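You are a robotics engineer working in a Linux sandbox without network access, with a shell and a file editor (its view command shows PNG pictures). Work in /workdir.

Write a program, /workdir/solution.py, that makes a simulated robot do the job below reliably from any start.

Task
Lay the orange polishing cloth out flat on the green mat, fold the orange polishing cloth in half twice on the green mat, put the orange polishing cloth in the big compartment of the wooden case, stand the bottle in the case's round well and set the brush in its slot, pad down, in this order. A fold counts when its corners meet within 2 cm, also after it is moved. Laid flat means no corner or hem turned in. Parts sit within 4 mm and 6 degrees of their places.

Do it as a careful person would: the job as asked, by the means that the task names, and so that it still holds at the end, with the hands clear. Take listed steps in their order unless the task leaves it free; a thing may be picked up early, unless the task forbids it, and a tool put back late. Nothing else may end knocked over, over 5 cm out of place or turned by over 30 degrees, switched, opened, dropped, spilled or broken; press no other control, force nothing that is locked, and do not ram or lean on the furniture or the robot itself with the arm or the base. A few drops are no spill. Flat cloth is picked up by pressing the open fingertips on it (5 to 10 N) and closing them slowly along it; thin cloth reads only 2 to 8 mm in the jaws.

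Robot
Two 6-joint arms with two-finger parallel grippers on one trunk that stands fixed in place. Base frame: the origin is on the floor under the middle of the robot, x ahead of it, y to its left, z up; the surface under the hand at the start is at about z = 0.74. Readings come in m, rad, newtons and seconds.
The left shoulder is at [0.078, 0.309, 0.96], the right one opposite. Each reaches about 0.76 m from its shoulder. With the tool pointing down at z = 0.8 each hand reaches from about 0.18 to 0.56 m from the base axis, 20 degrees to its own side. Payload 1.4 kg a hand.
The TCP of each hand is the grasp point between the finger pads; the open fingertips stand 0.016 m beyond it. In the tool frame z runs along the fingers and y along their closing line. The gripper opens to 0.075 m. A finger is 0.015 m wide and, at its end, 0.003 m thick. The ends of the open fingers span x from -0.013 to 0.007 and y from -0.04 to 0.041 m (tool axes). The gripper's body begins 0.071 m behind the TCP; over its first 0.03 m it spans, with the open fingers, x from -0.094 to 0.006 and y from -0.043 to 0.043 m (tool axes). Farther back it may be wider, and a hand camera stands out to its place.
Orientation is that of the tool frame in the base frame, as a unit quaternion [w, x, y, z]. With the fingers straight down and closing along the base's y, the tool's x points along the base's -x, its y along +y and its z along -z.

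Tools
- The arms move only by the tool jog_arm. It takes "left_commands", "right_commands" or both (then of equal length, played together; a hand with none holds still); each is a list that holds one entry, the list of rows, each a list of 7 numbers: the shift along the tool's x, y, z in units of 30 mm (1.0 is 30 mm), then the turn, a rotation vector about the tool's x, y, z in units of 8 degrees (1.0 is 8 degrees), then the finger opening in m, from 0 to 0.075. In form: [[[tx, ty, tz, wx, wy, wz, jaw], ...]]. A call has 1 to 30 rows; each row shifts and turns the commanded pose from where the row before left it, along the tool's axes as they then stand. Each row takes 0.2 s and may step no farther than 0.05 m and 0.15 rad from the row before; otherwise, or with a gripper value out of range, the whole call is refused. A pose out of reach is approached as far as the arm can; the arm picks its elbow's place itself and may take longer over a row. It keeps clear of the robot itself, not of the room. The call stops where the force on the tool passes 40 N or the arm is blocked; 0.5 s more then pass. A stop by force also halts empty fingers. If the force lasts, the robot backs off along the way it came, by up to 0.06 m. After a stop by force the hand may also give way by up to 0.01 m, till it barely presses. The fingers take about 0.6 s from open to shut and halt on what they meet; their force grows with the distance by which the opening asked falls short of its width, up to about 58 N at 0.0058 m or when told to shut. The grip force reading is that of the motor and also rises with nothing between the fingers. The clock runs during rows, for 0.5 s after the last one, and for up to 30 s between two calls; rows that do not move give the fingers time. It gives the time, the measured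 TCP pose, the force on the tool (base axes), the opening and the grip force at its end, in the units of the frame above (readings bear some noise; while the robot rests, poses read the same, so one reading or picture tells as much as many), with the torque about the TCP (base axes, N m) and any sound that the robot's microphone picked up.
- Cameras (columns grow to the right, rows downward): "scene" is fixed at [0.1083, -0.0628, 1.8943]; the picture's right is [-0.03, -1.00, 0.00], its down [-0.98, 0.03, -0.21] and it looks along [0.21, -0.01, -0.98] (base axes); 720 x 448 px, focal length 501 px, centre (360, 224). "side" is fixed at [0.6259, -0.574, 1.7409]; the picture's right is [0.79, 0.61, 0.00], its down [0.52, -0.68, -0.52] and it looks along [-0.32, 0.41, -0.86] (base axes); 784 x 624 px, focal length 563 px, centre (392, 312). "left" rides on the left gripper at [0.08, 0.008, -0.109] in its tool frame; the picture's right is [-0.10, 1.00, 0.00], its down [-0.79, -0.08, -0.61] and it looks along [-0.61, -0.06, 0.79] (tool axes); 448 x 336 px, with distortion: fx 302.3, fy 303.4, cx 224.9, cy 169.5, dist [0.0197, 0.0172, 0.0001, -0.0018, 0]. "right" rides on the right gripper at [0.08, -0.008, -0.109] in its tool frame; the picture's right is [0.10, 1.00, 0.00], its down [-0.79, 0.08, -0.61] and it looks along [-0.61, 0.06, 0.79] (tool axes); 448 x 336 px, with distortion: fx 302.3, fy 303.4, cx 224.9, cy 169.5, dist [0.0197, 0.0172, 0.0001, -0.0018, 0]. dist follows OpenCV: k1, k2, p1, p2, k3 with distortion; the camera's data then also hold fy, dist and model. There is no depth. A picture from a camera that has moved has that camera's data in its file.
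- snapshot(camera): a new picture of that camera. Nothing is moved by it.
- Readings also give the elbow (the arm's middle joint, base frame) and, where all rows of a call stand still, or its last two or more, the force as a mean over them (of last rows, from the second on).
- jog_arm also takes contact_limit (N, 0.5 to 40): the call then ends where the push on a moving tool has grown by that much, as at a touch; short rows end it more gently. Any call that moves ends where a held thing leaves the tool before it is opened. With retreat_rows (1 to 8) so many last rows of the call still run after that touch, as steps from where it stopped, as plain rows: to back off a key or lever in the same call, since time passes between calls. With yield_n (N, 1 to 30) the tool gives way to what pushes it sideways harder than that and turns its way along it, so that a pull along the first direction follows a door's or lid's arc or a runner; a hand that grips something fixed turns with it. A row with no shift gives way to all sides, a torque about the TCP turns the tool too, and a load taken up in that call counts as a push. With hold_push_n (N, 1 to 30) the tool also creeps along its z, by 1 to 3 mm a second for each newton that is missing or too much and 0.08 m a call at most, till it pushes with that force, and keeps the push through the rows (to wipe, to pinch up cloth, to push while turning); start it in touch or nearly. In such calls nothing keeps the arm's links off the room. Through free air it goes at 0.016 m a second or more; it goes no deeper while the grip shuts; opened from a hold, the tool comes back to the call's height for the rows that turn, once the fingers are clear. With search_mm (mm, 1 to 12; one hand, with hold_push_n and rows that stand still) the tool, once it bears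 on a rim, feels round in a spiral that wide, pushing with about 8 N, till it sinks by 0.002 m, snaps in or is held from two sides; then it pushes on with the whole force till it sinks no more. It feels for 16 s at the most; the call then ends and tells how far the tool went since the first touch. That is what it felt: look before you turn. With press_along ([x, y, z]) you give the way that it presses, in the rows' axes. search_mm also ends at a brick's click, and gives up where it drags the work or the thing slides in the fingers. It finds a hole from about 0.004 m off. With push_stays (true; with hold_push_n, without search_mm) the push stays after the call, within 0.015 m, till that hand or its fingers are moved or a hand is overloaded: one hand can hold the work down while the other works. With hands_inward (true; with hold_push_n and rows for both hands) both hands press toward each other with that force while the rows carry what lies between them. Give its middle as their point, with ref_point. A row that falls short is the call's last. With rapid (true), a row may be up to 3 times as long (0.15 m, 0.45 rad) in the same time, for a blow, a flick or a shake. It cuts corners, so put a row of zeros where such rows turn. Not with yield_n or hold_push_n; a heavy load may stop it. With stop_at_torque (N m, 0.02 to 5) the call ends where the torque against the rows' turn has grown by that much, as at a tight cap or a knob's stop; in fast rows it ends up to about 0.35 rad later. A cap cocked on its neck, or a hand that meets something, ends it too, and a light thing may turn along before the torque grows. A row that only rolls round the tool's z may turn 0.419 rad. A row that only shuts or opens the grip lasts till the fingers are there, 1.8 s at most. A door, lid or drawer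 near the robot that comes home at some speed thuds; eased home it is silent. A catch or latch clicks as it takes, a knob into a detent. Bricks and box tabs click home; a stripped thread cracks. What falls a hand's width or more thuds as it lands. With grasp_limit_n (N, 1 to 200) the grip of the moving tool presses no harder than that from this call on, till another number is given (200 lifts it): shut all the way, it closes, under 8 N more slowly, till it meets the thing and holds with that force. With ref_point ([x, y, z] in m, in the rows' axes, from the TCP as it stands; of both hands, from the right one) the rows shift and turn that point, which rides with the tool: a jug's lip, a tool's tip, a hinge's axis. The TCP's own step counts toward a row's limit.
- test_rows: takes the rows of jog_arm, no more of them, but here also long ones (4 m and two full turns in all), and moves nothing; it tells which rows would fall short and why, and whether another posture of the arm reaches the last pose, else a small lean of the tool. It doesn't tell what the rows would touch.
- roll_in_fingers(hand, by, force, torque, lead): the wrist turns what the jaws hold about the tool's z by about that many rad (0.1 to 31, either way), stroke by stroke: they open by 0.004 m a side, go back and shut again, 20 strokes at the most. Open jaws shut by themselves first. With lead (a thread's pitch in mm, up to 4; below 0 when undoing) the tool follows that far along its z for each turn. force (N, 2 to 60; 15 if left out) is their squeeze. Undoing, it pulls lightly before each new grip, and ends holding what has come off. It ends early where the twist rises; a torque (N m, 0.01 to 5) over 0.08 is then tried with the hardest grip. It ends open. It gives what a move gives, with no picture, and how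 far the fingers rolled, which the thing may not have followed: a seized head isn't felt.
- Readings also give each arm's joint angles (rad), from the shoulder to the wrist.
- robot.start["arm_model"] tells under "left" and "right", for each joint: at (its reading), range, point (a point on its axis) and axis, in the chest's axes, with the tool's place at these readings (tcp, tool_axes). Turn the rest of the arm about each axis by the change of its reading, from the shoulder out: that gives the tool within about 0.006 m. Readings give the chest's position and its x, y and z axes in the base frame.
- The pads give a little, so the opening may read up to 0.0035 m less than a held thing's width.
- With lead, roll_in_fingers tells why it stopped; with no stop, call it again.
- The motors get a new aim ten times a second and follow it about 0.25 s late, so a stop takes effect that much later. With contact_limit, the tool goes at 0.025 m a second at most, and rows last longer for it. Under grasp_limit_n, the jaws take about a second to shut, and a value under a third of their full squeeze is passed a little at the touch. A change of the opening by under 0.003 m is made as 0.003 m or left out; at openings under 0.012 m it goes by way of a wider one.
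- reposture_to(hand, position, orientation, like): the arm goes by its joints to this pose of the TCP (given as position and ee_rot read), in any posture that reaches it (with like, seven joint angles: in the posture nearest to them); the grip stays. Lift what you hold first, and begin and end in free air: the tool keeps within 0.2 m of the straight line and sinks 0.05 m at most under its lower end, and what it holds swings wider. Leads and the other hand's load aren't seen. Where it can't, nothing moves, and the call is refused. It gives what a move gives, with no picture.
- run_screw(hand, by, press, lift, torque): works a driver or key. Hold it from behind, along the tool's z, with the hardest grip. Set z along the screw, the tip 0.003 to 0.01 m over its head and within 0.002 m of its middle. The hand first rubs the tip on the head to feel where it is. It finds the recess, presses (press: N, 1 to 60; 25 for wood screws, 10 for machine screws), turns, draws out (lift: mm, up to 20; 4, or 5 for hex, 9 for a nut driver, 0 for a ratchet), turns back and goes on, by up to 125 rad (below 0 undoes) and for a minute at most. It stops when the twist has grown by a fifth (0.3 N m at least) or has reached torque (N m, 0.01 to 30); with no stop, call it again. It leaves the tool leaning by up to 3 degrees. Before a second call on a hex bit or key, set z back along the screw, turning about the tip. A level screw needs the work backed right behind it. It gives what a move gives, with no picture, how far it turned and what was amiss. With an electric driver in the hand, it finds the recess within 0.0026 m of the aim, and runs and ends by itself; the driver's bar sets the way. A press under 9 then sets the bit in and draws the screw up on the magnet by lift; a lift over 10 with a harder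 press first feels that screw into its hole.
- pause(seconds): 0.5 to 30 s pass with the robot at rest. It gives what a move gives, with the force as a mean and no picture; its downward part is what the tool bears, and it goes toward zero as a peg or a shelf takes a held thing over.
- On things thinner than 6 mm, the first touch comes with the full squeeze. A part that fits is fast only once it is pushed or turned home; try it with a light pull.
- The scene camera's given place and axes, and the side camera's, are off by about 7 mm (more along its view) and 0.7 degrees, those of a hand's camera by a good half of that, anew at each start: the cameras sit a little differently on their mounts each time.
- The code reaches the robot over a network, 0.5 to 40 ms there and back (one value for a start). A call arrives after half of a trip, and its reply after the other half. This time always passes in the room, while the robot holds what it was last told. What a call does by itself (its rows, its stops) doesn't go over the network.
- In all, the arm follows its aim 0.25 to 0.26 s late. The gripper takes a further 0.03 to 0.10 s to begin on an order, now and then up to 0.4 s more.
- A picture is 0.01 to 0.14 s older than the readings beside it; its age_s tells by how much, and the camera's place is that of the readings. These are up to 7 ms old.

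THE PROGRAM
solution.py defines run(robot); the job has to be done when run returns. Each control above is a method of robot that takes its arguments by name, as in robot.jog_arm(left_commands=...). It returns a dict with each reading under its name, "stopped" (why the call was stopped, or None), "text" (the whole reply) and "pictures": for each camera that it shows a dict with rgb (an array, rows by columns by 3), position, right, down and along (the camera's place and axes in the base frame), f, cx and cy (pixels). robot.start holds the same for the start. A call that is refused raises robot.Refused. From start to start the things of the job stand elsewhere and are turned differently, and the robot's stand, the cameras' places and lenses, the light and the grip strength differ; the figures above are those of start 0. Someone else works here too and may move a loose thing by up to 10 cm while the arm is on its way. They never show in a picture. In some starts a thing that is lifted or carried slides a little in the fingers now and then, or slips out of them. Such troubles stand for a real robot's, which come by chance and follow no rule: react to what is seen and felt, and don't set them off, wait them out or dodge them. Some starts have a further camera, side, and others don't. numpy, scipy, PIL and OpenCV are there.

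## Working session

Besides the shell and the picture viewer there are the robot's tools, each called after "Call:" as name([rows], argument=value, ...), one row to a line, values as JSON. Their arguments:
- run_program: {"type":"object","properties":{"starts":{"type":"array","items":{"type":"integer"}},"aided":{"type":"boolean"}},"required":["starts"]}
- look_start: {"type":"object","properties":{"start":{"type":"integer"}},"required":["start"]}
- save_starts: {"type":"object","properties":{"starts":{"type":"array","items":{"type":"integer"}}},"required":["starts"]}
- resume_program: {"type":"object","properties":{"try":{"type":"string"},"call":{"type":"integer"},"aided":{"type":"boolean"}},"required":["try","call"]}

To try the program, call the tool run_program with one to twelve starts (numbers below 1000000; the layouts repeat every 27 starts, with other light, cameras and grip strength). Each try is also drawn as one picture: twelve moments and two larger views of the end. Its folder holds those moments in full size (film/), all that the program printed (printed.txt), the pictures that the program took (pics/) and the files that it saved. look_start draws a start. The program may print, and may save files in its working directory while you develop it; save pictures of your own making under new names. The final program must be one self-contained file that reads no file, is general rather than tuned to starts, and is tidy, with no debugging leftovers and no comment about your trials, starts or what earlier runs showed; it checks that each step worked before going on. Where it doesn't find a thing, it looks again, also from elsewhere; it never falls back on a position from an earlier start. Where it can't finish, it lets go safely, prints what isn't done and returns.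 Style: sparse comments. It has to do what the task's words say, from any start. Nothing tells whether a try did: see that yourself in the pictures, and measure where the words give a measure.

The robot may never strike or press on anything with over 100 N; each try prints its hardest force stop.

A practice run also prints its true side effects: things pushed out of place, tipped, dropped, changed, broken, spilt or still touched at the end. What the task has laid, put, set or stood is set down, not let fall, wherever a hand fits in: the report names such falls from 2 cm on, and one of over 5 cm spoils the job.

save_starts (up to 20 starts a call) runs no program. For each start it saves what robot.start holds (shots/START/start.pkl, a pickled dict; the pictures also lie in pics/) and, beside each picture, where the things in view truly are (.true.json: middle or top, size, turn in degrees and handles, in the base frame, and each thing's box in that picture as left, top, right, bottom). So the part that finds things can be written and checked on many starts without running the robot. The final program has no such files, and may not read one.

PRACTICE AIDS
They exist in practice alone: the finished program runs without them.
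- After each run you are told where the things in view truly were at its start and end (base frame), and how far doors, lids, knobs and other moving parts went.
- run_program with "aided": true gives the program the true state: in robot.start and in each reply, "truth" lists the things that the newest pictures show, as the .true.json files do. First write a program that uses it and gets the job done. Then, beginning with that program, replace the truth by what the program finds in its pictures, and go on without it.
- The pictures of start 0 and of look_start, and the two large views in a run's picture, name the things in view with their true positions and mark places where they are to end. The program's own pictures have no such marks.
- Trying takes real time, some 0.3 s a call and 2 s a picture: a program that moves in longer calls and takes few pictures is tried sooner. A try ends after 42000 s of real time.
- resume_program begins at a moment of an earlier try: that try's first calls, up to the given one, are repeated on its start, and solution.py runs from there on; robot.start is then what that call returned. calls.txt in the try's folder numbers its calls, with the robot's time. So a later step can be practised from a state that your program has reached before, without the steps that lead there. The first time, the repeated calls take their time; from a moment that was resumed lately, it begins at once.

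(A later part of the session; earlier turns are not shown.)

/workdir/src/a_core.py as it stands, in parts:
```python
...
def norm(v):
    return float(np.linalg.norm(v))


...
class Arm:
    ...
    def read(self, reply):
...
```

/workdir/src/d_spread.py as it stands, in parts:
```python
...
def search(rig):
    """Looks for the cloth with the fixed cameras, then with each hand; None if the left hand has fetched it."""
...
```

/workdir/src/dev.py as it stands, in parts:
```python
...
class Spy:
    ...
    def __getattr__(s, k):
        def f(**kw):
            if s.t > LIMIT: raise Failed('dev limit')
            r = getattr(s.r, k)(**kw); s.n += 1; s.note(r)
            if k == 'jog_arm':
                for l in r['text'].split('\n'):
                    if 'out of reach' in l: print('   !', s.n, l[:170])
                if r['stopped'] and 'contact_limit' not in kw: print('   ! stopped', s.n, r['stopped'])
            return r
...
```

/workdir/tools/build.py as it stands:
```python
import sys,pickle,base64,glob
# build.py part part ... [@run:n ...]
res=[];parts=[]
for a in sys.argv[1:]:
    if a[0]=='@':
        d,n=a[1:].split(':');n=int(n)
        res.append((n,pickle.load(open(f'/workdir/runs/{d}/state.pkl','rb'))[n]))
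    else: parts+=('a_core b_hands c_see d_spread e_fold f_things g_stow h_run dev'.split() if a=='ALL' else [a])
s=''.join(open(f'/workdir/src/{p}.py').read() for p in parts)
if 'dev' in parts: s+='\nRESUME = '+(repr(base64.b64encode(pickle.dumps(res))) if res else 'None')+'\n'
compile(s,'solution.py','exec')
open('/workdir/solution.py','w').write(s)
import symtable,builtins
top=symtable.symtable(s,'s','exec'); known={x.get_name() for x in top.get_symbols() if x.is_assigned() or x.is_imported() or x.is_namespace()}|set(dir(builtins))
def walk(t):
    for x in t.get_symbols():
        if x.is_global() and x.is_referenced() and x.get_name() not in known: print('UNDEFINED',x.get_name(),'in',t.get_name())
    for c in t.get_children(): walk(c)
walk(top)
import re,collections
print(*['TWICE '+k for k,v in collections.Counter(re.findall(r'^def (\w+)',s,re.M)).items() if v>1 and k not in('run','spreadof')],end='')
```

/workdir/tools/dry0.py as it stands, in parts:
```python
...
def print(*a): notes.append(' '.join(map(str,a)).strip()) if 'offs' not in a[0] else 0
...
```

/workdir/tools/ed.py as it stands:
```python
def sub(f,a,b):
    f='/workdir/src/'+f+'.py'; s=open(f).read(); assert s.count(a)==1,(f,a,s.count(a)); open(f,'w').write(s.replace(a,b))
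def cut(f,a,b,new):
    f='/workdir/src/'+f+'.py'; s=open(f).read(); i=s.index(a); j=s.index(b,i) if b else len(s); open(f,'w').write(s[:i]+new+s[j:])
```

```bash
cd /workdir && grep -A40 "^\[198" runs/128_start1/log.txt | cut -c1-190 | head -40
```

```text
[198 362s] pack None open 0.27 top 29 [[-97,423,11],[-92,416,11],[-104,416,19],[-97,423,19]] w [254, 238]
   bay 12/14 5 [139, 135] [74, 73]
  [204] coarse    bottle err [ 1.4 -0.2  0. ] s0.66 tilt 0.0/0 yaw 0.4/252.0 in case [69, 253, 49]
  [206] close     bottle err [-3.   1.1  0. ] s0.62 tilt 0.0/0 yaw 0.5/252.0 in case [69, 253, 49]
      band [-0.644 -0.973 -1.589] 0.62 0.45
   tilt 0.5999999999999999 True
  [208] near      bottle err [-3.2  2.1  0. ] s0.63 tilt 0.0/0 yaw 14.3/252.0 in case [69, 253, 49]
      band [-0.779 -1.056 -1.562] 0.63 0.46
  [210] near      bottle err [-4.5  1.7  0. ] s0.63 tilt 0.0/0 yaw 14.3/252.0 in case [69, 253, 49]
      band [-0.807 -1.054 -1.796] 0.63 0.50
     settle 1 [ 0.4 -0.7 -1.7]
   width 0.032 22.2
  [214] gripped   bottle err [-3.7  1.1  0. ] s0.60 tilt 0.0/0 yaw 14.3/252.0 in case [68, 255, 49]
      band [-0.793 -1.065 -1.724] 0.60 0.30
[215 401s] over
  [216] expected  bottle err [-4.5  1.7 15.3] s0.00 tilt 0.6/28 yaw -23.5/210.0 in case [67, -84, 81]
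  [216] carried   bottle err [-3.4 -0.2 13.9] s0.28 tilt 2.9/28 yaw -23.5/210.0 in case [67, -84, 81]
  [216] case      case   err [-4.5 -0.3  0. ] s0.44 tilt 0.0/0 yaw -0.1/-1.0 in case [0, 0, 18]
      band [-0.243 -0.39  -0.343] 0.28 0.07
  [218] expected  bottle err [-4.2  3.  17. ] s0.00 tilt 0.5/27 yaw -23.9/210.0 in case [56, -84, 78]
  [218] carried   bottle err [-12.    5.6  -3.1] s0.38 tilt 9.3/27 yaw -24.0/210.0 in case [56, -84, 78]
  [218] case      case   err [-2.8  0.4  0. ] s0.42 tilt 0.0/0 yaw -0.0/-1.0 in case [0, 0, 18]
      band [-0.132 -0.279 -0.246] 0.38 0.09
  [220] expected  bottle err [-4.5  2.7 16.4] s0.00 tilt 0.6/27 yaw -24.0/210.0 in case [56, -84, 78]
  [220] carried   bottle err [-6.   1.7  0.5] s0.37 tilt 1.5/27 yaw -24.0/210.0 in case [56, -84, 78]
  [220] case      case   err [-2.3  0.8  0. ] s0.41 tilt 0.0/0 yaw -0.1/-1.0 in case [0, 0, 18]
      band [-0.448 -0.561 -0.424] 0.37 0.09
      band [-0.288 -0.485 -1.587] 0.28 0.07
  [227] end       bottle err [ -15.3 -333.6   42. ] s0.28 tilt 0.0/90 yaw -24.4/196.0 in case [62, 251, 17]
  [227] case      case   err [-0.4  2.3  0. ] s0.47 tilt 0.0/0 yaw -1.1/-1.0 in case [0, 0, 18]
      off [-4.6  1.6  0. ]
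  [231] coarse    bottle err [-13.5 -23.1  32. ] s0.55 tilt 0.0/90 yaw 0.4/196.0 in case [62, 251, 17]
  [233] close     bottle err [-6.  -1.7 32. ] s0.41 tilt 0.0/90 yaw 1.2/196.0 in case [62, 251, 17]
      band [-0.628 -0.883 -0.96 ] 0.41 0.19
      band [-0.605 -0.862 -0.927] 0.43 0.22
  [233] coarse    bottle err [ 17.3 -13.7  32. ] s0.47 tilt 0.0/90 yaw 0.4/196.0 in case [62, 251, 17]
  [235] close     bottle err [-6.1  0.9 32. ] s0.41 tilt 0.0/90 yaw -1.4/196.0 in case [62, 251, 17]
      band [-0.526 -0.683 -0.542] 0.41 0.17
      band [-0.499 -0.678 -0.319] 0.41 0.18
  [239] coarse    bottle err [-13.7 -23.1  32. ] s0.55 tilt 0.0/90 yaw 0.4/196.0 in case [62, 251, 17]
```

```bash
cd /workdir && sed -n '36,191p' src/f_things.py; cat src/exp19.py; grep -h "expected" runs/032*/log.txt | cut -c1-90
```

```text
class Thing:
    """A rigid thing of known shape, whose pose is found by laying its edges on those in pictures."""
    spacing = 0.003

    def __init__(self, p, R=np.eye(3)):
        self.p, self.R = np.array(p, float), R
        self.score = self.faintest = self.cover = self.sunk = 0.0

    def point(self, xy):
        return (self.p + self.R[:, :2] @ xy)[:2]

    def local(self, xy):
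        return (np.asarray(xy)[:2] - self.p[:2]) @ self.R[:2, :2]

    def contrast(self, step):
        return np.linalg.norm(step, axis=2)

    def probes(self, view, pixels):
        eye = (view.pos - self.p) @ self.R
        ends = self.edges(eye)
        run = np.r_[0, np.cumsum(np.linalg.norm(ends[:, 1] - ends[:, 0], axis=1))]
        marks = np.arange(self.spacing / 2, run[-1], self.spacing)
        i = np.searchsorted(run, marks) - 1
        along = unit(ends[i, 1] - ends[i, 0])
        P = ends[i, 0] + along * (marks - run[i])[:, None]
        across = unit(np.cross(along, P - eye)) * np.linalg.norm(P - eye, axis=1, keepdims=True) * pixels / view.K[0, 0]
        weight = np.linalg.norm(np.cross(along, unit(P - eye)), axis=1) * (P[:, 2] >= self.sunk)
        return np.vstack([P + across, P - across]), weight / weight.sum()

    def fit(self, view, shift, turn=0.0, rise=0.0, tilt=0.0):
        """Searches round the present pose, drawing ever closer round the best of many trials."""
        random = np.random.default_rng(0)
        doubt, moved = np.array([shift, shift, rise, tilt, tilt, turn]), np.zeros(6)
        spread = np.diag(doubt)
        for pixels in (2.0,) * 4 + (1.4,) * 3 + (1.0,) * 4:
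            trials = np.vstack([np.zeros(6), random.normal(size=(400, 6)) @ spread])
            p, R = self.p + trials[:, :3], Rotation.from_rotvec(trials[:, 3:]).as_matrix() @ self.R
            probes, weight = self.probes(view, pixels)
            seen = view.sample(view.tones(pixels), p[:, None] + probes @ R.transpose(0, 2, 1), np.nan)
            step = self.contrast(seen[:, :len(weight)] - seen[:, len(weight):])
            step = step / (step + 0.25)
            self.cover = np.isfinite(step[0]) @ weight
            cost = 0.004 * (self.cover + 0.01) * (((moved + trials) / (doubt + 1e-9)) ** 2).sum(1)
            best = np.argsort(cost - np.nan_to_num(step, nan=0.3) @ weight)[:16]
            self.p, self.R, moved = p[best[0]], R[best[0]], moved + trials[best[0]]
            spread = np.linalg.qr(np.vstack([(trials[best] - trials[best[0]]) / 5, 0.3 * spread]))[1]
        shown = np.isfinite(step[best[0]]) & (weight > 0)
        self.score = self.faintest = 0.0
        if weight[shown].sum() > 0.05:
            self.score = np.average(step[best[0], shown], weights=weight[shown])
            self.faintest = np.percentile(np.nan_to_num(step[best[0], weight > 0], nan=0.3), 15)
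        return self

    def colour(self, view, points):
        """The median colour, as against the table's, at these points."""
        return np.median(view.sample(chroma(view.rgb) - view.wood, (self.p + points @ self.R.T)[None])[0], 0)


class Case(Thing):
    spacing = 0.004

    def contrast(self, step):
        return np.maximum(step @ [-0.6, -0.3, -0.7], 0)

    def edges(self, eye):
        bay, floor = (segments(frame((0.083, 0.083), z, BAY)) for z in (RIM, FLOOR))
        top, foot = (segments(frame((0.091, 0.121), z)) for z in (RIM, TRAY))
        small = frame((0.083, 0.0275), RIM, (0, WELL[1])), frame((0.049, 0.016), FRAME, SLOT), circle(0.0177, RIM, WELL)
        return np.vstack([bay, turned_to(floor, eye, 1), turned_to(top, eye, 1), turned_to(foot, eye, -1),
                          *map(segments, small)])


class Bottle(Thing):
    name, handle, gap, mouth = "bottle", 0.058, OPEN, RIM
    toe, lean, play = np.array([-0.017, 0, 0]), np.array([0, -0.2, 0]), np.array([0.0032, 0, 0])
    body = np.vstack([circle(r, z) for r, z in ((0.0145, 0), (0.01675, 0.002), (0.01675, 0.0667), (0.0095, 0.0775))])
    cap = np.vstack([circle(0.01025, 0.0775), circle(0.01025, 0.0985)])
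    bulk = np.vstack([body, cap])

    def edges(self, eye):
        rings = np.vstack([segments(circle(0.017, z)) for z in (0.0156, 0.0512, 0.059)])
        in_sight = (rings[:, 0, :2] * (eye - rings[:, 0])[:, :2]).sum(1) > 0
        return np.vstack([silhouette(self.body, eye), silhouette(self.cap, eye), rings[in_sight]])

    def shows(self, view):
        band = circle(0.017, 0.055)
        band = band[(band[:, :2] * unit((view.pos - self.p) @ self.R)[:2]).sum(1).argsort()[-7:]]
        print('      band', self.colour(view, band), '%.2f %.2f' % (self.score, self.faintest))  # DEV
        return self.score > 0.47 and self.colour(view, band)[1] < -0.7


class Brush(Thing):
    name, handle, gap, mouth = "brush", 0.029, 0.05, FRAME
    toe, lean, play = np.array([-0.048, -0.015, 0]), np.array([0.2, -0.2, 0]), np.array([0.006, 0.0035, 0])
    bulk = np.vstack([frame(half, z) for half, z in (
        ((0.048, 0.015), 0), ((0.0465, 0.015), 0.026), ((0.0465, 0.0124), 0.029), ((0.044, 0.01), 0.0302))])

    def edges(self, eye):
        return np.vstack([silhouette(self.bulk, eye), turned_to(segments(frame((0.0475, 0.0143), 0.006)), eye, -1)])

    def shows(self, view):
        red, yellow, light = self.colour(view, np.linspace((-0.04, 0, 0.03), (0.04, 0, 0.03), 9))
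        print('      back %.2f %.2f %.2f  %.2f %.2f' % (red, yellow, light, self.score, self.faintest))  # DEV
        return self.score > 0.5 and self.faintest > 0.25 and abs(red - 0.3 * yellow) < 0.12 and yellow > -0.2


def patches(grid, mask, size, rim, count):
    """The likeliest places and yaws of a rectangle that is filled by the mask and stands apart from the rest of it."""
    kernel = Grid((0, 0), int((norm(size) / 2 + rim) / grid.step + 1) * grid.step, grid.step)
    yaws, scores = np.arange(-np.pi / 2, np.pi / 2, np.pi / 36), []
    for yaw in yaws:
        over = (np.abs(kernel.xy @ rot([0, 0, yaw])[:2, :2]) - np.array(size) / 2).max(-1)
        inner, outer = over < 0, (over > 0) & (over < rim)
        scores.append(cv2.filter2D(mask.astype(np.float32), -1, inner / inner.sum() - outer / outer.sum()))
    best = np.max(scores, 0)
    peaks = np.argwhere((best == ndi.maximum_filter(best, 9)) & (best > 0))
    peaks = sorted(map(tuple, peaks), key=lambda c: -best[c])[:count]
    return [(grid.xy[c], yaws[np.argmax([s[c] for s in scores])], best[c]) for c in peaks]


def plan_view(rig, view, height):
    grid = Grid(rig.mat.point(0, 0.25), 0.52, 0.004)
    return grid, np.moveaxis(view.sample(chroma(view.rgb) - view.wood, grid.points(height), np.nan), -1, 0)


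def support(rig, xy):
    """The height at which a thing stands at this place."""
    local = rig.case.local(xy)
    if norm(local - WELL) < 0.006 or (np.abs(local - SLOT) < 0.006).all() or (np.abs(local - BAY) < 0.075).all():
        return FLOOR
    return TRAY if (np.abs(local - TRAY_CENTRE) < TRAY_HALF).all() else 0.0


def find_case(rig, views):
    found = []
    for view in views:
        grid, (red, yellow, light) = plan_view(rig, view, FRAME)
        felt = (light < -0.55) & (red > -0.4) | (red > 0.15)
        found += [Case(at(xy), rot([0, 0, yaw + flip])).fit(view, 0.005, 0.03) for flip in (0, np.pi)
                  for xy, yaw, fill in patches(grid, felt, (0.182, 0.242), 0.016, 2) if fill > 0.35]
    return max((c for c in found if c.cover > 0.7 and c.score > 0.36), key=lambda c: c.score, default=None)


def find_brush(rig, view):
    grid, (red, yellow, light) = plan_view(rig, view, 0.03)
    even = ndi.morphological_gradient(np.nan_to_num(light), 2) < 0.15
    wood = (np.abs(red - 0.3 * yellow) < 0.1) & (yellow > -0.15) & (light > -0.6)
    return [Brush(at(xy, support(rig, xy)), rot([0, 0, yaw])).fit(view, 0.004, 0.06)
            for xy, yaw, fill in patches(grid, wood * (0.6 + 0.4 * even), (0.094, 0.028), 0.012, 6) if fill > 0.1]


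def find_bottle(rig, view):
    grid, (red, yellow, light) = plan_view(rig, view, 0.062)
    blue = np.nan_to_num(np.clip(np.minimum(-red, -yellow) / 0.15 - 1.5, 0, 1.5) * (light > -0.8))
    return [Bottle(at(xy, support(rig, xy))).fit(view, 0.007)
            for xy, _, fill in patches(grid, blue, (0.025, 0.025), 0.012, 4) if fill > 0.15]
def main(robot):
    rig = begin(robot)
    stow(rig, Bottle)
    stow(rig, Brush)
    rig.park()
  [53] expected  bottle err [-2.1 -0.1  1.2] s0.00 tilt 0.8/0 yaw -27.3/5.0 in case [54, -
  [79] expected  brush  err [-0.4  0.5  1.3] s0.00 tilt 0.4/1 yaw -0.2/-1.0 in case [-27, 
  [56] expected  bottle err [-1.5  1.1  2.1] s0.00 tilt 1.5/1 yaw -23.9/213.0 in case [53,
  [81] expected  brush  err [0.1 0.3 2.1] s0.00 tilt 0.4/2 yaw -0.4/0.0 in case [-28, -84,
  [52] expected  bottle err [ 0.7  1.  -2.2] s0.00 tilt 0.3/0 yaw -12.6/-34.0 in case [51,
  [77] expected  brush  err [ 2.   0.1 -0.7] s0.00 tilt 0.3/0 yaw -1.0/-1.0 in case [-32, 
  [53] expected  bottle err [-2.  -1.3  0.5] s0.00 tilt 1.5/1 yaw -24.1/-12.0 in case [54,
  [92] expected  brush  err [ 1.7 -0.6 -1. ] s0.00 tilt 0.3/0 yaw -1.0/-1.0 in case [-30, 
  [53] expected  bottle err [-3.3  0.4 -0.8] s0.00 tilt 1.3/1 yaw -24.6/86.0 in case [53, 
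  [81] expected  brush  err [ 0.3 -0.1 -0.4] s0.00 tilt 0.3/0 yaw -0.5/-1.0 in case [-31, 
  [53] expected  bottle err [ 1.9 -0.7 -2. ] s0.00 tilt 0.7/1 yaw -26.3/233.0 in case [55,
  [79] expected  brush  err [ 4.6  1.8 -2.6] s0.00 tilt 0.1/0 yaw -0.4/-1.0 in case [-27, 
  [53] expected  bottle err [-4.   0.4  0.5] s0.00 tilt 1.4/1 yaw -3.4/29.0 in case [55, -
  [81] expected  brush  err [0.1 0.4 0.1] s0.00 tilt 0.2/0 yaw -0.4/0.0 in case [-28, -84,
  [53] expected  bottle err [-1.6  1.1  0.2] s0.00 tilt 1.1/1 yaw -21.0/70.0 in case [53, 
  [79] expected  brush  err [ 0.7  0.7 -0.1] s0.00 tilt 0.1/0 yaw -0.3/-1.0 in case [-28, 
```

```bash
cd /workdir && grep -l "expected" runs/*/log.txt | wc -l; grep -l "expected" runs/*/log.txt | sed 's/.*start//;s/\/.*//' | sort -n | uniq | tr '\n' ' '; echo; grep -c "SLIPPED" runs/*/log.txt | grep -v ":0"; grep "left the tool\|lost its" runs/*/log.txt | cut -c1-150 | tail -20
```

```text
26
0 1 2 3 4 5 6 8 10 21 26 34 
runs/031_start1/log.txt:1
runs/039_start8/log.txt:   ! stopped 169 stopped in row 1 (left hand): the held thing left the tool; the commanded pose is now the measured one
runs/039_start8/log.txt:   ! stopped 197 stopped in row 1 (left hand): the held thing left the tool; the commanded pose is now the measured one
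runs/039_start8/log.txt:   ! stopped 200 stopped in row 1 (left hand): the held thing left the tool; the commanded pose is now the measured one
runs/039_start8/log.txt:   ! stopped 201 stopped in row 1 (left hand): the held thing left the tool; the commanded pose is now the measured one
runs/039_start8/log.txt:   ! stopped 210 stopped in row 8 (left hand): the held thing left the tool; the commanded pose is now the measured one
runs/039_start8/log.txt:   ! stopped 216 stopped in row 1 (left hand): the held thing left the tool; the commanded pose is now the measured one
runs/045_start8/log.txt:   ! stopped 174 stopped in row 6 (right hand): the held thing left the tool; the commanded pose is now the measured one
runs/061_start0/log.txt:   ! stopped 125 stopped in row 7 (right hand): the held thing left the tool; the commanded pose is now the measured one
runs/066_start0/log.txt:   ! stopped 130 stopped in row 7 (right hand): the held thing left the tool; the commanded pose is now the measured one
runs/067_start0/log.txt:   ! stopped 161 stopped in row 7 (right hand): the held thing left the tool; the commanded pose is now the measured one
runs/071_start17/log.txt:   ! stopped 148 stopped in row 7 (right hand): the held thing left the tool; the commanded pose is now the measured one
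runs/091_start11/log.txt:   ! stopped 203 stopped in row 1 (right hand): the held thing left the tool; the commanded pose is now the measured one
runs/091_start11/log.txt:   ! stopped 224 stopped in row 1 (left hand): the held thing left the tool; the commanded pose is now the measured one
runs/091_start11/log.txt:   ! stopped 229 stopped in row 1 (left hand): the held thing left the tool; the commanded pose is now the measured one
runs/124_start5/log.txt:   ! stopped 316 stopped in row 3 (left hand): the held thing left the tool; the commanded pose is now the measured one
runs/124_start5/log.txt:   ! stopped 452 stopped in row 3 (right hand): the held thing left the tool; the commanded pose is now the measured one
runs/124_start5/log.txt:   ! stopped 718 stopped in row 3 (left hand): the held thing left the tool; the commanded pose is now the measured one
runs/128_start8/log.txt:   ! stopped 407 stopped in row 3 (right hand): the held thing left the tool; the commanded pose is now the measured one
runs/128_start8/log.txt:   ! stopped 515 stopped in row 2 (right hand): the held thing left the tool; the commanded pose is now the measured one
runs/130_start0/log.txt:   ! stopped 153 stopped in row 6 (left hand): the held thing left the tool; the commanded pose is now the measured one
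```

```bash
cd /workdir && python3 - <<'E'
exec(open('tools/ed.py').read())
sub('dev',"print('   ! stopped', s.n, r['stopped'])","print('   ! stopped', s.n, r['stopped'][11:90], [f.name for f in __import__('traceback').extract_stack()][-5:-2], r['left_wrist_force'], r['right_wrist_force'], r['left_position'], r['right_position'])")
E
python3 tools/build.py ALL full
```

```text
(no output)
```

Call:
run_program(starts=[2,4,7,9,12,14,16,21], aided=true)

```text
start 2: the program ran to its end; ended at 942 s after 569 calls; force stops 0; side effects: none; picture: runs/149_start2/film.png
truly, at the start (base frame, m): orange polishing cloth middle [0.508, -0.236, 0.757], its own corners [[0.471, -0.146, 0.741], [0.516, -0.216, 0.741], [0.597, -0.288, 0.741], [0.5, -0.174, 0.776]], 23% lying open; green mat top [0.525, -0.005, 0.74], turned -90.0 degrees; big compartment of the wooden case top [0.485, 0.348, 0.75], turned -90.0 degrees; cleaner bottle middle [0.54, 0.547, 0.789], turned 124.0 degrees; record brush middle [0.449, 0.482, 0.76], turned -81.0 degrees; cleaning job tray middle [0.485, 0.36, 0.747], turned -90.0 degrees; wooden case middle [0.485, 0.318, 0.758], turned -90.0 degrees
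truly, at the end (base frame, m): orange polishing cloth middle [0.488, 0.357, 0.753], its own corners [[0.547, 0.418, 0.758], [0.548, 0.419, 0.751], [0.555, 0.408, 0.752], [0.548, 0.417, 0.76]], 26% lying open; green mat top [0.525, -0.005, 0.74], turned -90.0 degrees; big compartment of the wooden case top [0.482, 0.349, 0.75], turned -91.0 degrees; cleaner bottle middle [0.536, 0.233, 0.799], turned 89.0 degrees; record brush middle [0.452, 0.234, 0.765], turned -92.0 degrees; cleaning job tray middle [0.485, 0.36, 0.747], turned -90.0 degrees; wooden case middle [0.482, 0.319, 0.758], turned -91.0 degrees; channel one fader middle [0.485, -0.647, 0.789], slid to 0.0 (shut 0.0, open 0.07); channel two fader middle [0.481, -0.678, 0.789], slid to 0.008 (shut 0.0, open 0.07); channel three fader middle [0.466, -0.704, 0.789], slid to 0.004 (shut 0.0, open 0.07); channel four fader middle [0.451, -0.731, 0.789], slid to 0.0 (shut 0.0, open 0.07); channel five fader middle [0.447, -0.762, 0.789], slid to 0.008 (shut 0.0, open 0.07); channel six fader middle [0.432, -0.788, 0.789], slid to 0.004 (shut 0.0, open 0.07)
truly, parts that move: channel one fader slides from 0 (shut) to 70 (open) mm: 0 at the start, 0 to 0 on the way, 0 at the end; channel two fader slides from 0 (shut) to 70 (open) mm: 8 at the start, 8 to 8 on the way, 8 at the end; channel three fader slides from 0 (shut) to 70 (open) mm: 4 at the start, 4 to 4 on the way, 4 at the end; channel four fader slides from 0 (shut) to 70 (open) mm: 0 at the start, 0 to 0 on the way, 0 at the end; channel five fader slides from 0 (shut) to 70 (open) mm: 8 at the start, 8 to 8 on the way, 8 at the end; channel six fader slides from 0 (shut) to 70 (open) mm: 4 at the start, 4 to 4 on the way, 4 at the end

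start 4: the program ran to its end; ended at 1101 s after 592 calls; force stops 0; side effects: none; picture: runs/149_start4/film.png
truly, at the start (base frame, m): orange polishing cloth middle [0.378, -0.489, 0.755], its own corners [[0.387, -0.373, 0.741], [0.389, -0.451, 0.741], [0.441, -0.556, 0.741], [0.405, -0.584, 0.741]], 24% lying open; green mat top [0.475, -0.155, 0.74], turned -90.0 degrees; big compartment of the wooden case top [0.435, 0.198, 0.75], turned -90.0 degrees; cleaner bottle middle [0.5, 0.448, 0.789], turned -172.0 degrees; record brush middle [0.399, 0.332, 0.76], turned -81.0 degrees; cleaning job tray middle [0.435, 0.21, 0.747], turned -90.0 degrees; wooden case middle [0.435, 0.168, 0.758], turned -90.0 degrees
truly, at the end (base frame, m): orange polishing cloth middle [0.463, -0.122, 0.742], its own corners [[0.349, -0.253, 0.741], [0.333, 0.0, 0.741], [0.588, 0.006, 0.741], [0.586, -0.247, 0.752]], 98% lying open; green mat top [0.475, -0.155, 0.74], turned -90.0 degrees; big compartment of the wooden case top [0.435, 0.198, 0.75], turned -90.0 degrees; cleaner bottle middle [0.5, 0.448, 0.789], turned -172.0 degrees; record brush middle [0.399, 0.332, 0.76], turned -81.0 degrees; wooden case middle [0.435, 0.168, 0.758], turned -90.0 degrees; cleaning job tray middle [0.435, 0.21, 0.747], turned -90.0 degrees
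truly, parts that move: channel one fader slides from 0 (shut) to 70 (open) mm: 0 at the start, 0 to 0 on the way, 0 at the end; channel two fader slides from 0 (shut) to 70 (open) mm: 8 at the start, 8 to 8 on the way, 8 at the end; channel three fader slides from 0 (shut) to 70 (open) mm: 4 at the start, 4 to 4 on the way, 4 at the end; channel four fader slides from 0 (shut) to 70 (open) mm: 0 at the start, 0 to 0 on the way, 0 at the end; channel five fader slides from 0 (shut) to 70 (open) mm: 8 at the start, 8 to 8 on the way, 8 at the end; channel six fader slides from 0 (shut) to 70 (open) mm: 4 at the start, 4 to 4 on the way, 4 at the end; effect fader slides from 0 (shut) to 70 (open) mm: 0 at the start, 0 to 0 on the way, 0 at the end; instrument amplifier gain knob turns from -135 (shut) to 135 (open) degrees: 40 at the start, 40 to 40 on the way, 40 at the end

start 7: the program ran to its end; ended at 1101 s after 632 calls; force stops 0; side effects: care cloth is still touched; picture: runs/149_start7/film.png
truly, at the start (base frame, m): orange polishing cloth middle [0.47, -0.497, 0.753], its own corners [[0.458, -0.385, 0.741], [0.485, -0.473, 0.741], [0.568, -0.554, 0.741], [0.371, -0.53, 0.741]], 36% lying open; green mat top [0.525, -0.155, 0.74], turned -90.0 degrees; big compartment of the wooden case top [0.485, 0.198, 0.75], turned -90.0 degrees; cleaner bottle middle [0.528, 0.438, 0.789], turned 37.0 degrees; record brush middle [0.449, 0.332, 0.76], turned -81.0 degrees; cleaning job tray middle [0.485, 0.21, 0.747], turned -90.0 degrees; wooden case middle [0.485, 0.168, 0.758], turned -90.0 degrees
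truly, at the end (base frame, m): orange polishing cloth middle [0.519, -0.183, 0.751], its own corners [[0.51, -0.012, 0.752], [0.48, -0.203, 0.741], [0.555, -0.354, 0.779], [0.51, -0.153, 0.74]], 32% lying open; green mat top [0.525, -0.155, 0.74], turned -90.0 degrees; big compartment of the wooden case top [0.485, 0.198, 0.75], turned -90.0 degrees; cleaner bottle middle [0.528, 0.438, 0.789], turned 37.0 degrees; record brush middle [0.449, 0.332, 0.76], turned -81.0 degrees; cleaning job tray middle [0.485, 0.21, 0.747], turned -90.0 degrees; wooden case middle [0.485, 0.168, 0.758], turned -90.0 degrees
truly, parts that move: channel one fader slides from 0 (shut) to 70 (open) mm: 0 at the start, 0 to 0 on the way, 0 at the end; channel two fader slides from 0 (shut) to 70 (open) mm: 8 at the start, 8 to 8 on the way, 8 at the end; channel three fader slides from 0 (shut) to 70 (open) mm: 4 at the start, 4 to 4 on the way, 4 at the end; channel four fader slides from 0 (shut) to 70 (open) mm: 0 at the start, 0 to 0 on the way, 0 at the end; channel five fader slides from 0 (shut) to 70 (open) mm: 8 at the start, 8 to 8 on the way, 8 at the end; channel six fader slides from 0 (shut) to 70 (open) mm: 4 at the start, 4 to 4 on the way, 4 at the end; effect fader slides from 0 (shut) to 70 (open) mm: 0 at the start, 0 to 0 on the way, 0 at the end; rack amplifier power switch turns from -13 (shut) to 13 (open) degrees: -13 at the start, -13 to -13 on the way, -13 at the end

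start 9: the program ran to its end; ended at 1102 s after 616 calls; force stops 0; side effects: none; picture: runs/149_start9/film.png
truly, at the start (base frame, m): orange polishing cloth middle [0.479, -0.374, 0.756], its own corners [[0.497, -0.263, 0.741], [0.505, -0.345, 0.741], [0.541, -0.465, 0.741], [0.406, -0.353, 0.741]], 30% lying open; green mat top [0.525, -0.105, 0.74], turned -90.0 degrees; big compartment of the wooden case top [0.485, 0.248, 0.75], turned -90.0 degrees; cleaner bottle middle [0.486, 0.496, 0.789], turned -94.0 degrees; record brush middle [0.449, 0.382, 0.76], turned -81.0 degrees; cleaning job tray middle [0.485, 0.26, 0.747], turned -90.0 degrees; wooden case middle [0.485, 0.218, 0.758], turned -90.0 degrees
truly, at the end (base frame, m): orange polishing cloth middle [0.575, -0.056, 0.746], its own corners [[0.579, 0.034, 0.743], [0.523, 0.061, 0.741], [0.442, -0.14, 0.741], [0.607, -0.193, 0.741]], 65% lying open; green mat top [0.525, -0.105, 0.74], turned -90.0 degrees; big compartment of the wooden case top [0.485, 0.248, 0.75], turned -90.0 degrees; cleaner bottle middle [0.486, 0.496, 0.789], turned -94.0 degrees; record brush middle [0.449, 0.382, 0.76], turned -81.0 degrees; wooden case middle [0.485, 0.218, 0.758], turned -90.0 degrees; cleaning job tray middle [0.485, 0.26, 0.747], turned -90.0 degrees
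truly, parts that move: channel one fader slides from 0 (shut) to 70 (open) mm: 0 at the start, 0 to 0 on the way, 0 at the end; channel two fader slides from 0 (shut) to 70 (open) mm: 8 at the start, 8 to 8 on the way, 8 at the end; channel three fader slides from 0 (shut) to 70 (open) mm: 4 at the start, 4 to 4 on the way, 4 at the end

start 12: the program ran to its end; ended at 1103 s after 670 calls; force stops 0; side effects: care cloth is still touched; picture: runs/149_start12/film.png
truly, at the start (base frame, m): orange polishing cloth middle [0.416, -0.271, 0.757], its own corners [[0.419, -0.165, 0.741], [0.415, -0.247, 0.741], [0.467, -0.361, 0.741], [0.456, -0.253, 0.741]], 25% lying open; green mat top [0.475, -0.005, 0.74], turned -90.0 degrees; big compartment of the wooden case top [0.435, 0.348, 0.75], turned -90.0 degrees; cleaner bottle middle [0.472, 0.583, 0.789], turned -25.0 degrees; record brush middle [0.399, 0.482, 0.76], turned -81.0 degrees; cleaning job tray middle [0.435, 0.36, 0.747], turned -90.0 degrees; wooden case middle [0.435, 0.318, 0.758], turned -90.0 degrees
truly, at the end (base frame, m): orange polishing cloth middle [0.49, -0.149, 0.752], its own corners [[0.511, -0.244, 0.752], [0.438, -0.124, 0.75], [0.458, -0.01, 0.756], [0.469, -0.172, 0.77]], 24% lying open; green mat top [0.475, -0.005, 0.74], turned -90.0 degrees; big compartment of the wooden case top [0.435, 0.348, 0.75], turned -90.0 degrees; cleaner bottle middle [0.472, 0.583, 0.789], turned -25.0 degrees; record brush middle [0.399, 0.482, 0.76], turned -81.0 degrees; wooden case middle [0.435, 0.318, 0.758], turned -90.0 degrees; cleaning job tray middle [0.435, 0.36, 0.747], turned -90.0 degrees; channel one fader middle [0.435, -0.647, 0.789],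 slid to 0.0 (shut 0.0, open 0.07); channel two fader middle [0.431, -0.678, 0.789], slid to 0.008 (shut 0.0, open 0.07)
truly, parts that move: channel one fader slides from 0 (shut) to 70 (open) mm: 0 at the start, 0 to 0 on the way, 0 at the end; channel two fader slides from 0 (shut) to 70 (open) mm: 8 at the start, 8 to 8 on the way, 8 at the end; channel three fader slides from 0 (shut) to 70 (open) mm: 4 at the start, 4 to 4 on the way, 4 at the end; channel four fader slides from 0 (shut) to 70 (open) mm: 0 at the start, 0 to 0 on the way, 0 at the end; channel five fader slides from 0 (shut) to 70 (open) mm: 8 at the start, 8 to 8 on the way, 8 at the end; channel six fader slides from 0 (shut) to 70 (open) mm: 4 at the start, 4 to 4 on the way, 4 at the end; effect fader slides from 0 (shut) to 70 (open) mm: 0 at the start, 0 to 0 on the way, 0 at the end

start 14: the program ran to its end; ended at 730 s after 431 calls; force stops 0; side effects: none; picture: runs/149_start14/film.png
truly, at the start (base frame, m): orange polishing cloth middle [0.465, -0.309, 0.757], its own corners [[0.476, -0.193, 0.741], [0.47, -0.289, 0.741], [0.515, -0.383, 0.744], [0.474, -0.254, 0.773]], 24% lying open; green mat top [0.525, -0.055, 0.74], turned -90.0 degrees; big compartment of the wooden case top [0.485, 0.298, 0.75], turned -90.0 degrees; cleaner bottle middle [0.523, 0.543, 0.789], turned -73.0 degrees; record brush middle [0.449, 0.432, 0.76], turned -81.0 degrees; cleaning job tray middle [0.485, 0.31, 0.747], turned -90.0 degrees; wooden case middle [0.485, 0.268, 0.758], turned -90.0 degrees
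truly, at the end (base frame, m): orange polishing cloth middle [0.484, 0.304, 0.754], its own corners [[0.543, 0.366, 0.751], [0.538, 0.371, 0.757], [0.541, 0.364, 0.756], [0.545, 0.357, 0.751]], 27% lying open; green mat top [0.525, -0.055, 0.74], turned -90.0 degrees; big compartment of the wooden case top [0.481, 0.297, 0.75], turned -91.0 degrees; cleaner bottle middle [0.536, 0.182, 0.799], turned -115.0 degrees; record brush middle [0.453, 0.182, 0.765], turned -90.0 degrees; cleaning job tray middle [0.485, 0.31, 0.747], turned -90.0 degrees; wooden case middle [0.481, 0.267, 0.758], turned -91.0 degrees; channel one fader middle [0.484, -0.698, 0.789], slid to 0.0 (shut 0.0, open 0.07); channel two fader middle [0.481, -0.728, 0.789], slid to 0.008 (shut 0.0, open 0.07); channel three fader middle [0.466, -0.755, 0.789], slid to 0.004 (shut 0.0, open 0.07); channel four fader middle [0.451, -0.781, 0.789], slid to 0.0 (shut 0.0, open 0.07)
truly, parts that move: channel one fader slides from 0 (shut) to 70 (open) mm: 0 at the start, 0 to 0 on the way, 0 at the end; channel two fader slides from 0 (shut) to 70 (open) mm: 8 at the start, 8 to 8 on the way, 8 at the end; channel three fader slides from 0 (shut) to 70 (open) mm: 4 at the start, 4 to 4 on the way, 4 at the end; channel four fader slides from 0 (shut) to 70 (open) mm: 0 at the start, 0 to 0 on the way, 0 at the end; channel five fader slides from 0 (shut) to 70 (open) mm: 8 at the start, 8 to 8 on the way, 8 at the end; channel six fader slides from 0 (shut) to 70 (open) mm: 4 at the start, 4 to 4 on the way, 4 at the end; effect fader slides from 0 (shut) to 70 (open) mm: 0 at the start, 0 to 0 on the way, 0 at the end

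start 16: the program ran to its end; ended at 1101 s after 631 calls; force stops 1, the hardest at 49 N; side effects: none; picture: runs/149_start16/film.png
truly, at the start (base frame, m): orange polishing cloth middle [0.426, -0.453, 0.755], its own corners [[0.398, -0.351, 0.741], [0.427, -0.417, 0.741], [0.521, -0.516, 0.741], [0.377, -0.472, 0.741]], 26% lying open; green mat top [0.425, -0.105, 0.74], turned -90.0 degrees; big compartment of the wooden case top [0.385, 0.248, 0.75], turned -90.0 degrees; cleaner bottle middle [0.449, 0.489, 0.789], turned -152.0 degrees; record brush middle [0.349, 0.382, 0.76], turned -81.0 degrees; cleaning job tray middle [0.385, 0.26, 0.747], turned -90.0 degrees; wooden case middle [0.385, 0.218, 0.758], turned -90.0 degrees
truly, at the end (base frame, m): orange polishing cloth middle [0.391, -0.027, 0.743], its own corners [[0.4, -0.104, 0.741], [0.401, -0.104, 0.743], [0.401, -0.111, 0.742], [0.4, -0.111, 0.741]], 27% lying open; green mat top [0.425, -0.105, 0.74], turned -90.0 degrees; big compartment of the wooden case top [0.385, 0.25, 0.75], turned -90.0 degrees; cleaner bottle middle [0.449, 0.489, 0.789], turned -152.0 degrees; record brush middle [0.349, 0.382, 0.76], turned -81.0 degrees; wooden case middle [0.385, 0.22, 0.758], turned -90.0 degrees; cleaning job tray middle [0.385, 0.26, 0.747], turned -90.0 degrees
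truly, parts that move: channel one fader slides from 0 (shut) to 70 (open) mm: 0 at the start, 0 to 0 on the way, 0 at the end; channel two fader slides from 0 (shut) to 70 (open) mm: 8 at the start, 8 to 8 on the way, 8 at the end; channel three fader slides from 0 (shut) to 70 (open) mm: 4 at the start, 4 to 4 on the way, 4 at the end; channel four fader slides from 0 (shut) to 70 (open) mm: 0 at the start, 0 to 0 on the way, 0 at the end; channel five fader slides from 0 (shut) to 70 (open) mm: 8 at the start, 8 to 8 on the way, 8 at the end; channel six fader slides from 0 (shut) to 70 (open) mm: 4 at the start, 4 to 4 on the way, 4 at the end; effect fader slides from 0 (shut) to 70 (open) mm: 0 at the start, 0 to 0 on the way, 0 at the end

start 21: the program ran to its end; ended at 736 s after 469 calls; force stops 0; side effects: none; picture: runs/149_start21/film.png
truly, at the start (base frame, m): orange polishing cloth middle [0.498, -0.327, 0.757], its own corners [[0.483, -0.223, 0.741], [0.485, -0.309, 0.741], [0.556, -0.415, 0.741], [0.536, -0.292, 0.741]], 26% lying open; green mat top [0.575, -0.055, 0.74], turned -90.0 degrees; big compartment of the wooden case top [0.535, 0.298, 0.75], turned -90.0 degrees; cleaner bottle middle [0.585, 0.518, 0.789], turned -89.0 degrees; record brush middle [0.499, 0.432, 0.76], turned -81.0 degrees; cleaning job tray middle [0.535, 0.31, 0.747], turned -90.0 degrees; wooden case middle [0.535, 0.268, 0.758], turned -90.0 degrees
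truly, at the end (base frame, m): orange polishing cloth middle [0.566, -0.031, 0.742], its own corners [[0.686, -0.157, 0.749], [0.444, -0.155, 0.741], [0.444, 0.097, 0.746], [0.694, 0.093, 0.741]], 99% lying open; green mat top [0.575, -0.055, 0.74], turned -90.0 degrees; big compartment of the wooden case top [0.535, 0.298, 0.75], turned -90.0 degrees; cleaner bottle middle [0.585, 0.518, 0.789], turned -89.0 degrees; record brush middle [0.499, 0.432, 0.76], turned -81.0 degrees; cleaning job tray middle [0.535, 0.31, 0.747], turned -90.0 degrees; wooden case middle [0.535, 0.268, 0.758], turned -90.0 degrees; channel one fader middle [0.534, -0.698, 0.789], slid to 0.0 (shut 0.0, open 0.07)
truly, parts that move: channel one fader slides from 0 (shut) to 70 (open) mm: 0 at the start, 0 to 0 on the way, 0 at the end; channel two fader slides from 0 (shut) to 70 (open) mm: 8 at the start, 8 to 8 on the way, 8 at the end
```

```bash
cd /workdir && cat > tools/story.py <<'E'
import sys,glob,re
for pat in sys.argv[1:]:
  for d in sorted(glob.glob('/workdir/runs/'+pat),key=lambda s:(s.split('_')[0],int(s.split('start')[1]))):
    out=[]
    for l in open(d+'/log.txt'):
        l=l.strip(); m=re.match(r'\[(\d+)(?: (\d+)s)?\] +(.*)',l); n,t,b=m.groups() if m else (None,None,l)
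        w=re.search(r' w \[(\d+), (\d+)\]',l); w=w.groups() if w else None
        if b.startswith('trail'): out.append('t'+b.split()[3][2:4])
        elif b.startswith('lying'): out.append('ly'+b.split()[1])
        elif b.startswith('free'): out.append('a%s@%s'%(b.split()[2].replace('0.','.'),n))
        elif b.startswith('stretch'): out.append('m'+b.split()[2])
        elif b.startswith('relay'): out.append('FLIP' if b.split()[1]=='1' else 'rl')
        elif b.startswith('no tool'): out.append('notool')
        elif b.startswith('not there'): out.append('nothere')
        elif b.startswith('pinched1'): out.append('\n  F1@%s,%ss w%s/%s'%(n,t,*w))
        elif b.startswith('down1'): out.append('>%s/%s'%w)
        elif b.startswith('begun'): out.append('L'+w[0])
        elif b.startswith('arch'): out.append('R%s@%s'%(w[1],n))
        elif b.startswith('shut tilt'): out.append('wedge%s@%s'%(w[0],n))
        elif re.match('fold_once|fold_twice|pack',b):
            z=re.search(r'\[(\d+), (\d+), (\d+)\]',b); c=eval(re.search(r'\[\[.*\]\]',b).group(0))
            import numpy as np; c=np.array(c)[:,:2]; D=np.sort(np.linalg.norm(c[:,None]-c,axis=2),1)
            k=b.split()[0]
            out.append('%s@%s(fit%s gap%d)'%(k.split('_')[-1],n,z.group(2 if k=='fold_once' else 3) if z else '-',D[:,1 if k=='fold_once' else 3].max()))
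        elif b.startswith('spread') and 'twice' in out[-1]: out.append(re.search(r'\[.*\]',b).group(0).replace(' ',''))
        elif b.startswith('bay'): out.append('BAY '+b[4:].replace(', ',','))
        elif b.startswith('setback'): out.append('{'+' '.join(b.split()[2:])+'}')
        elif b.startswith('Spreading') or b.startswith('Trying'): out.append('{'+b.split(': ')[1]+'}'+'\n '*b.startswith('Spr'))
        elif b.startswith('!'): out.append('!'+(b[2:] if 'stopped' in b and 'left the tool' not in b else b[2:28])[:210].replace(', ',','))
        elif re.match('Not put|The cloth, the|EXC|SLIPPED|stowed|unmoved|PACKED',b): out.append(b[:200 if b[0]!='P' else 18])
    print(d.split('/')[-1],' '.join(out))
E
python3 tools/story.py '149_*'
```

```text
149_start2 a.24@45 t21 ly180 a.55@98 t28 ly204 a.91@155 m17 m17 m22 rl ly198 a1.04@198 m4 m4 
  F1@215,352s w19/19 >19/19 once@231(fit9 gap16) L17 L70 R22@254 twice@266(fit9 gap29) [133,123] unmoved 128 wedge17@275 pack@286(fit119 gap143) BAY 143/143 33 [144,151] [79,87] {the cloth does not lie folded in the case}
  t19 t24 notool t25 ly201 a1.03@428 m3 m3 
  F1@445,743s w17/19 >19/19 once@461(fit8 gap12) L19 R24@479 twice@491(fit4 gap12) [125,129] wedge31@500 pack@511(fit121 gap12) BAY 12/13 7 [137,133] [73,72] stowed stowed BAY 13/14 6 [136,133] [73,72] The cloth, the bottle and the brush are in the case.
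149_start4 a.26@45 t21 t24 ly194 a1.03@131 m4 m3 
  F1@148,266s w18/18 !153 right hand out of reac {a move was cut short} {a move was cut short}
  t18 !169 left hand out of reach ly142 a.59@201 t17 notool t19 ly199 a1.02@265 m3 m3 
  F1@282,538s w18/16 >18/16 once@298(fit7 gap41) L23 R26@316 twice@328(fit10 gap44) [143,138] wedge23@337 pack@348(fit- gap33) BAY 34/35 12 [142,156] [78,83] {the cloth does not lie folded in the case}
  t18 !383 left hand out of reach t28 ly172 a.87@433 rl ly178 a1.03@478 m5 m5 {the pinch missed the cloth} once@501(fit69 gap253) {the first fold is askew}
  a1.00@510 m9 m4 {the pinch missed the cloth} once@533(fit69 gap251) {the pinch missed the cloth} once@549(fit68 gap253) {the pinch missed the cloth} once@565(fit69 gap254) {the first fold is askew}
  a1.01@574 m6 m4 {the pinch missed the cloth} Not put away: the cloth, the bottle and the brush (dev limit). EXC <run_path>.Failed: dev limit [('main', 2134), ('run', 2034), ('put_down', 1070), ('release', 1058), ('let_go', 791), ('unclasp', 780), ('grip', 548)]
149_start7 a.38@45 t19 notool t23 ly78 !105 left hand out of reach a.25@112 t26 ly138 a.48@173 t29 ly93 !219 left hand out of reach a.26@226 t19 ly95 a.32@279 t24 ly163 !333 left hand out of reach a.47@340 t23 notool t21 ly197 a.40@429 t32 ly131 a.55@490 t25 ly51 a.28@551 t31 ly29 a.32@620 Not put away: the cloth, the bottle and the brush (dev limit). EXC <run_path>.Failed: dev limit [('main', 2134), ('run', 2034), ('put_down', 1068), ('carry', 720), ('move', 530)]
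149_start9 a.30@45 t24 ly83 !92 left hand out of reach, a.37@99 t20 ly60 a.29@152 t20 ly189 a1.02@209 FLIP a.67@226 rl ly186 a1.01@255 m6 m3 
  F1@272,479s w17/17 >17/17 once@288(fit10 gap46) L17 L20 R26@311 twice@324(fit16 gap50) [145,157] {the second fold is askew}
  a.31@333 t23 !stopped 351 row 3 (left ha t28 ly183 a.90@418 m16 m20 m12 rl ly197 a1.04@461 m4 m5 
  F1@478,864s w17/17 >17/17 once@494(fit11 gap40) L20 R26@512 twice@525(fit9 gap57) [141,144] wedge23@534 pack@545(fit- gap40) BAY 40/45 13 [151,147] [77,91] {the cloth does not lie folded in the case}
  t23 ly163 a.66@612 rl Not put away: the cloth, the bottle and the brush (dev limit). EXC <run_path>.Failed: dev limit [('main', 2134), ('run', 2034), ('put_down', 1070), ('release', 1058), ('let_go', 791), ('unclasp', 780), ('grip', 548)]
149_start12 a.25@45 t22 !81 right hand out of reach !82 right hand out of reach ly197 a.96@102 rl ly198 a1.03@131 m4 m5 
  F1@148,224s w18/18 >18/18 once@164(fit10 gap15) L0 L0 L0 {the pinch missed the cloth} twice@189(fit66 gap227) [248,136] {the second fold is askew}
  a.48@198 t19 ly197 a1.02@253 m8 m5 
  F1@270,431s w21/21 >21/21 once@286(fit11 gap26) !stopped 292 row 1 (left ha L0 L18 R24@310 twice@323(fit7 gap28) [129,133] wedge39@332 pack@343(fit63 gap26) BAY 27/27 14 [131,147] [68,88] {the cloth does not lie folded in the case}
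  t20 !371 left hand out of reach !385 left hand out of reach ly195 a1.03@406 m4 m4 
  F1@423,678s w18/18 >18/18 once@439(fit8 gap14) L18 R24@457 twice@470(fit9 gap27) [136,128] wedge15@479 pack@490(fit142 gap130) BAY 131/131 26 [162,161] [81,90] {the cloth does not lie folded in the case}
  t11 a.20@516 t15 a.26@534 t24 t23 ly162 a.49@643 t24 Not put away: the cloth, the bottle and the brush (dev limit). EXC <run_path>.Failed: dev limit [('main', 2134), ('run', 2034), ('put_down', 1068), ('carry', 720), ('move', 530)]
149_start14 a.22@45 t28 ly154 a.46@98 t20 ly137 a.33@159 t18 notool t18 ly60 a.20@219 t24 ly211 a1.02@276 m3 m3 
  F1@293,503s w19/19 >19/19 once@309(fit9 gap7) L26 R26@327 twice@339(fit5 gap15) [124,129] wedge26@348 pack@359(fit119 gap15) BAY 16/17 8 [141,138] [72,76] stowed stowed BAY 16/17 7 [139,137] [72,75] The cloth, the bottle and the brush are in the case.
149_start16 a.39@45 t32 !84 left hand out of reach, ly198 a1.02@102 rl ly194 a1.04@131 rl ly192 a1.04@160 m14 m12 m14 FLIP a.90@191 rl ly195 a1.05@220 m4 m4 
  F1@237,382s w19/19 >19/19 once@254(fit5 gap5) L0 L0 L0 {the pinch missed the cloth} twice@279(fit72 gap250) [131,260] L0 L19 R30@302 twice@314(fit11 gap37) [133,139] wedge22@323 pack@334(fit- gap65) BAY 66/70 16 [133,150] [78,108] {the cloth does not lie folded in the case}
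  t21 notool t26 !stopped 388 row 3 (left ha !409 left hand out of reach ly33 a.28@423 t29 notool t30 ly192 a1.03@512 m9 !514 right hand out of reac !515 right hand out of reac !stopped 515 row 2 (left hand): the force on the tool passed its limit at 49 N (the readings ['stretch','drag_corners','stroke'] [1.7,-0.4,0.3] [-0.7,-0.6,0.0] [0.5212,0.0282,0.7634] [0.2643,-0.1657,0. m9 m11 FLIP a.83@543 rl ly197 a1.05@572 m4 m4 
  F1@589,1023s w19/19 >19/19 once@605(fit4 gap3) L19 R26@623 Not put away: the cloth, the bottle and the brush (dev limit). EXC <run_path>.Failed: dev limit [('main', 2134), ('run', 2034), ('put_down', 1070), ('release', 1058), ('let_go', 791), ('unclasp', 780), ('grip', 548)]
149_start21 a.24@45 t20 !69 left hand out of reach, t25 !91 left hand out of reach, ly159 !114 left hand out of reach a.64@121 rl ly169 a1.03@150 m6 m4 {the pinch missed the cloth} once@173(fit66 gap248) {the first fold is askew}
  a1.01@182 m5 m4 {the pinch missed the cloth} once@205(fit68 gap246) {the first fold is askew}
  a1.01@214 m5 m5 {the pinch missed the cloth} once@237(fit67 gap247) {the first fold is askew}
  a1.01@246 m4 m4 {the pinch missed the cloth} once@269(fit66 gap245) {the first fold is askew}
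  a1.01@278 m5 m4 {the pinch missed the cloth} once@301(fit68 gap248) {the first fold is askew}
  a1.02@310 m5 m4 {the pinch missed the cloth} once@333(fit67 gap244) {the first fold is askew}
  a1.00@342 m5 m4 {the pinch missed the cloth} once@365(fit68 gap245) {the first fold is askew}
  a1.00@374 m5 m4 {the pinch missed the cloth} once@397(fit69 gap248) {the first fold is askew}
  a1.01@406 m5 m5 {the pinch missed the cloth} once@429(fit68 gap247) {the first fold is askew}
  a1.01@438 m5 m4 {the pinch missed the cloth} once@461(fit67 gap250) {the first fold is askew}
  Not put away: the cloth, the bottle and the brush (the cloth would not stay folded).
```

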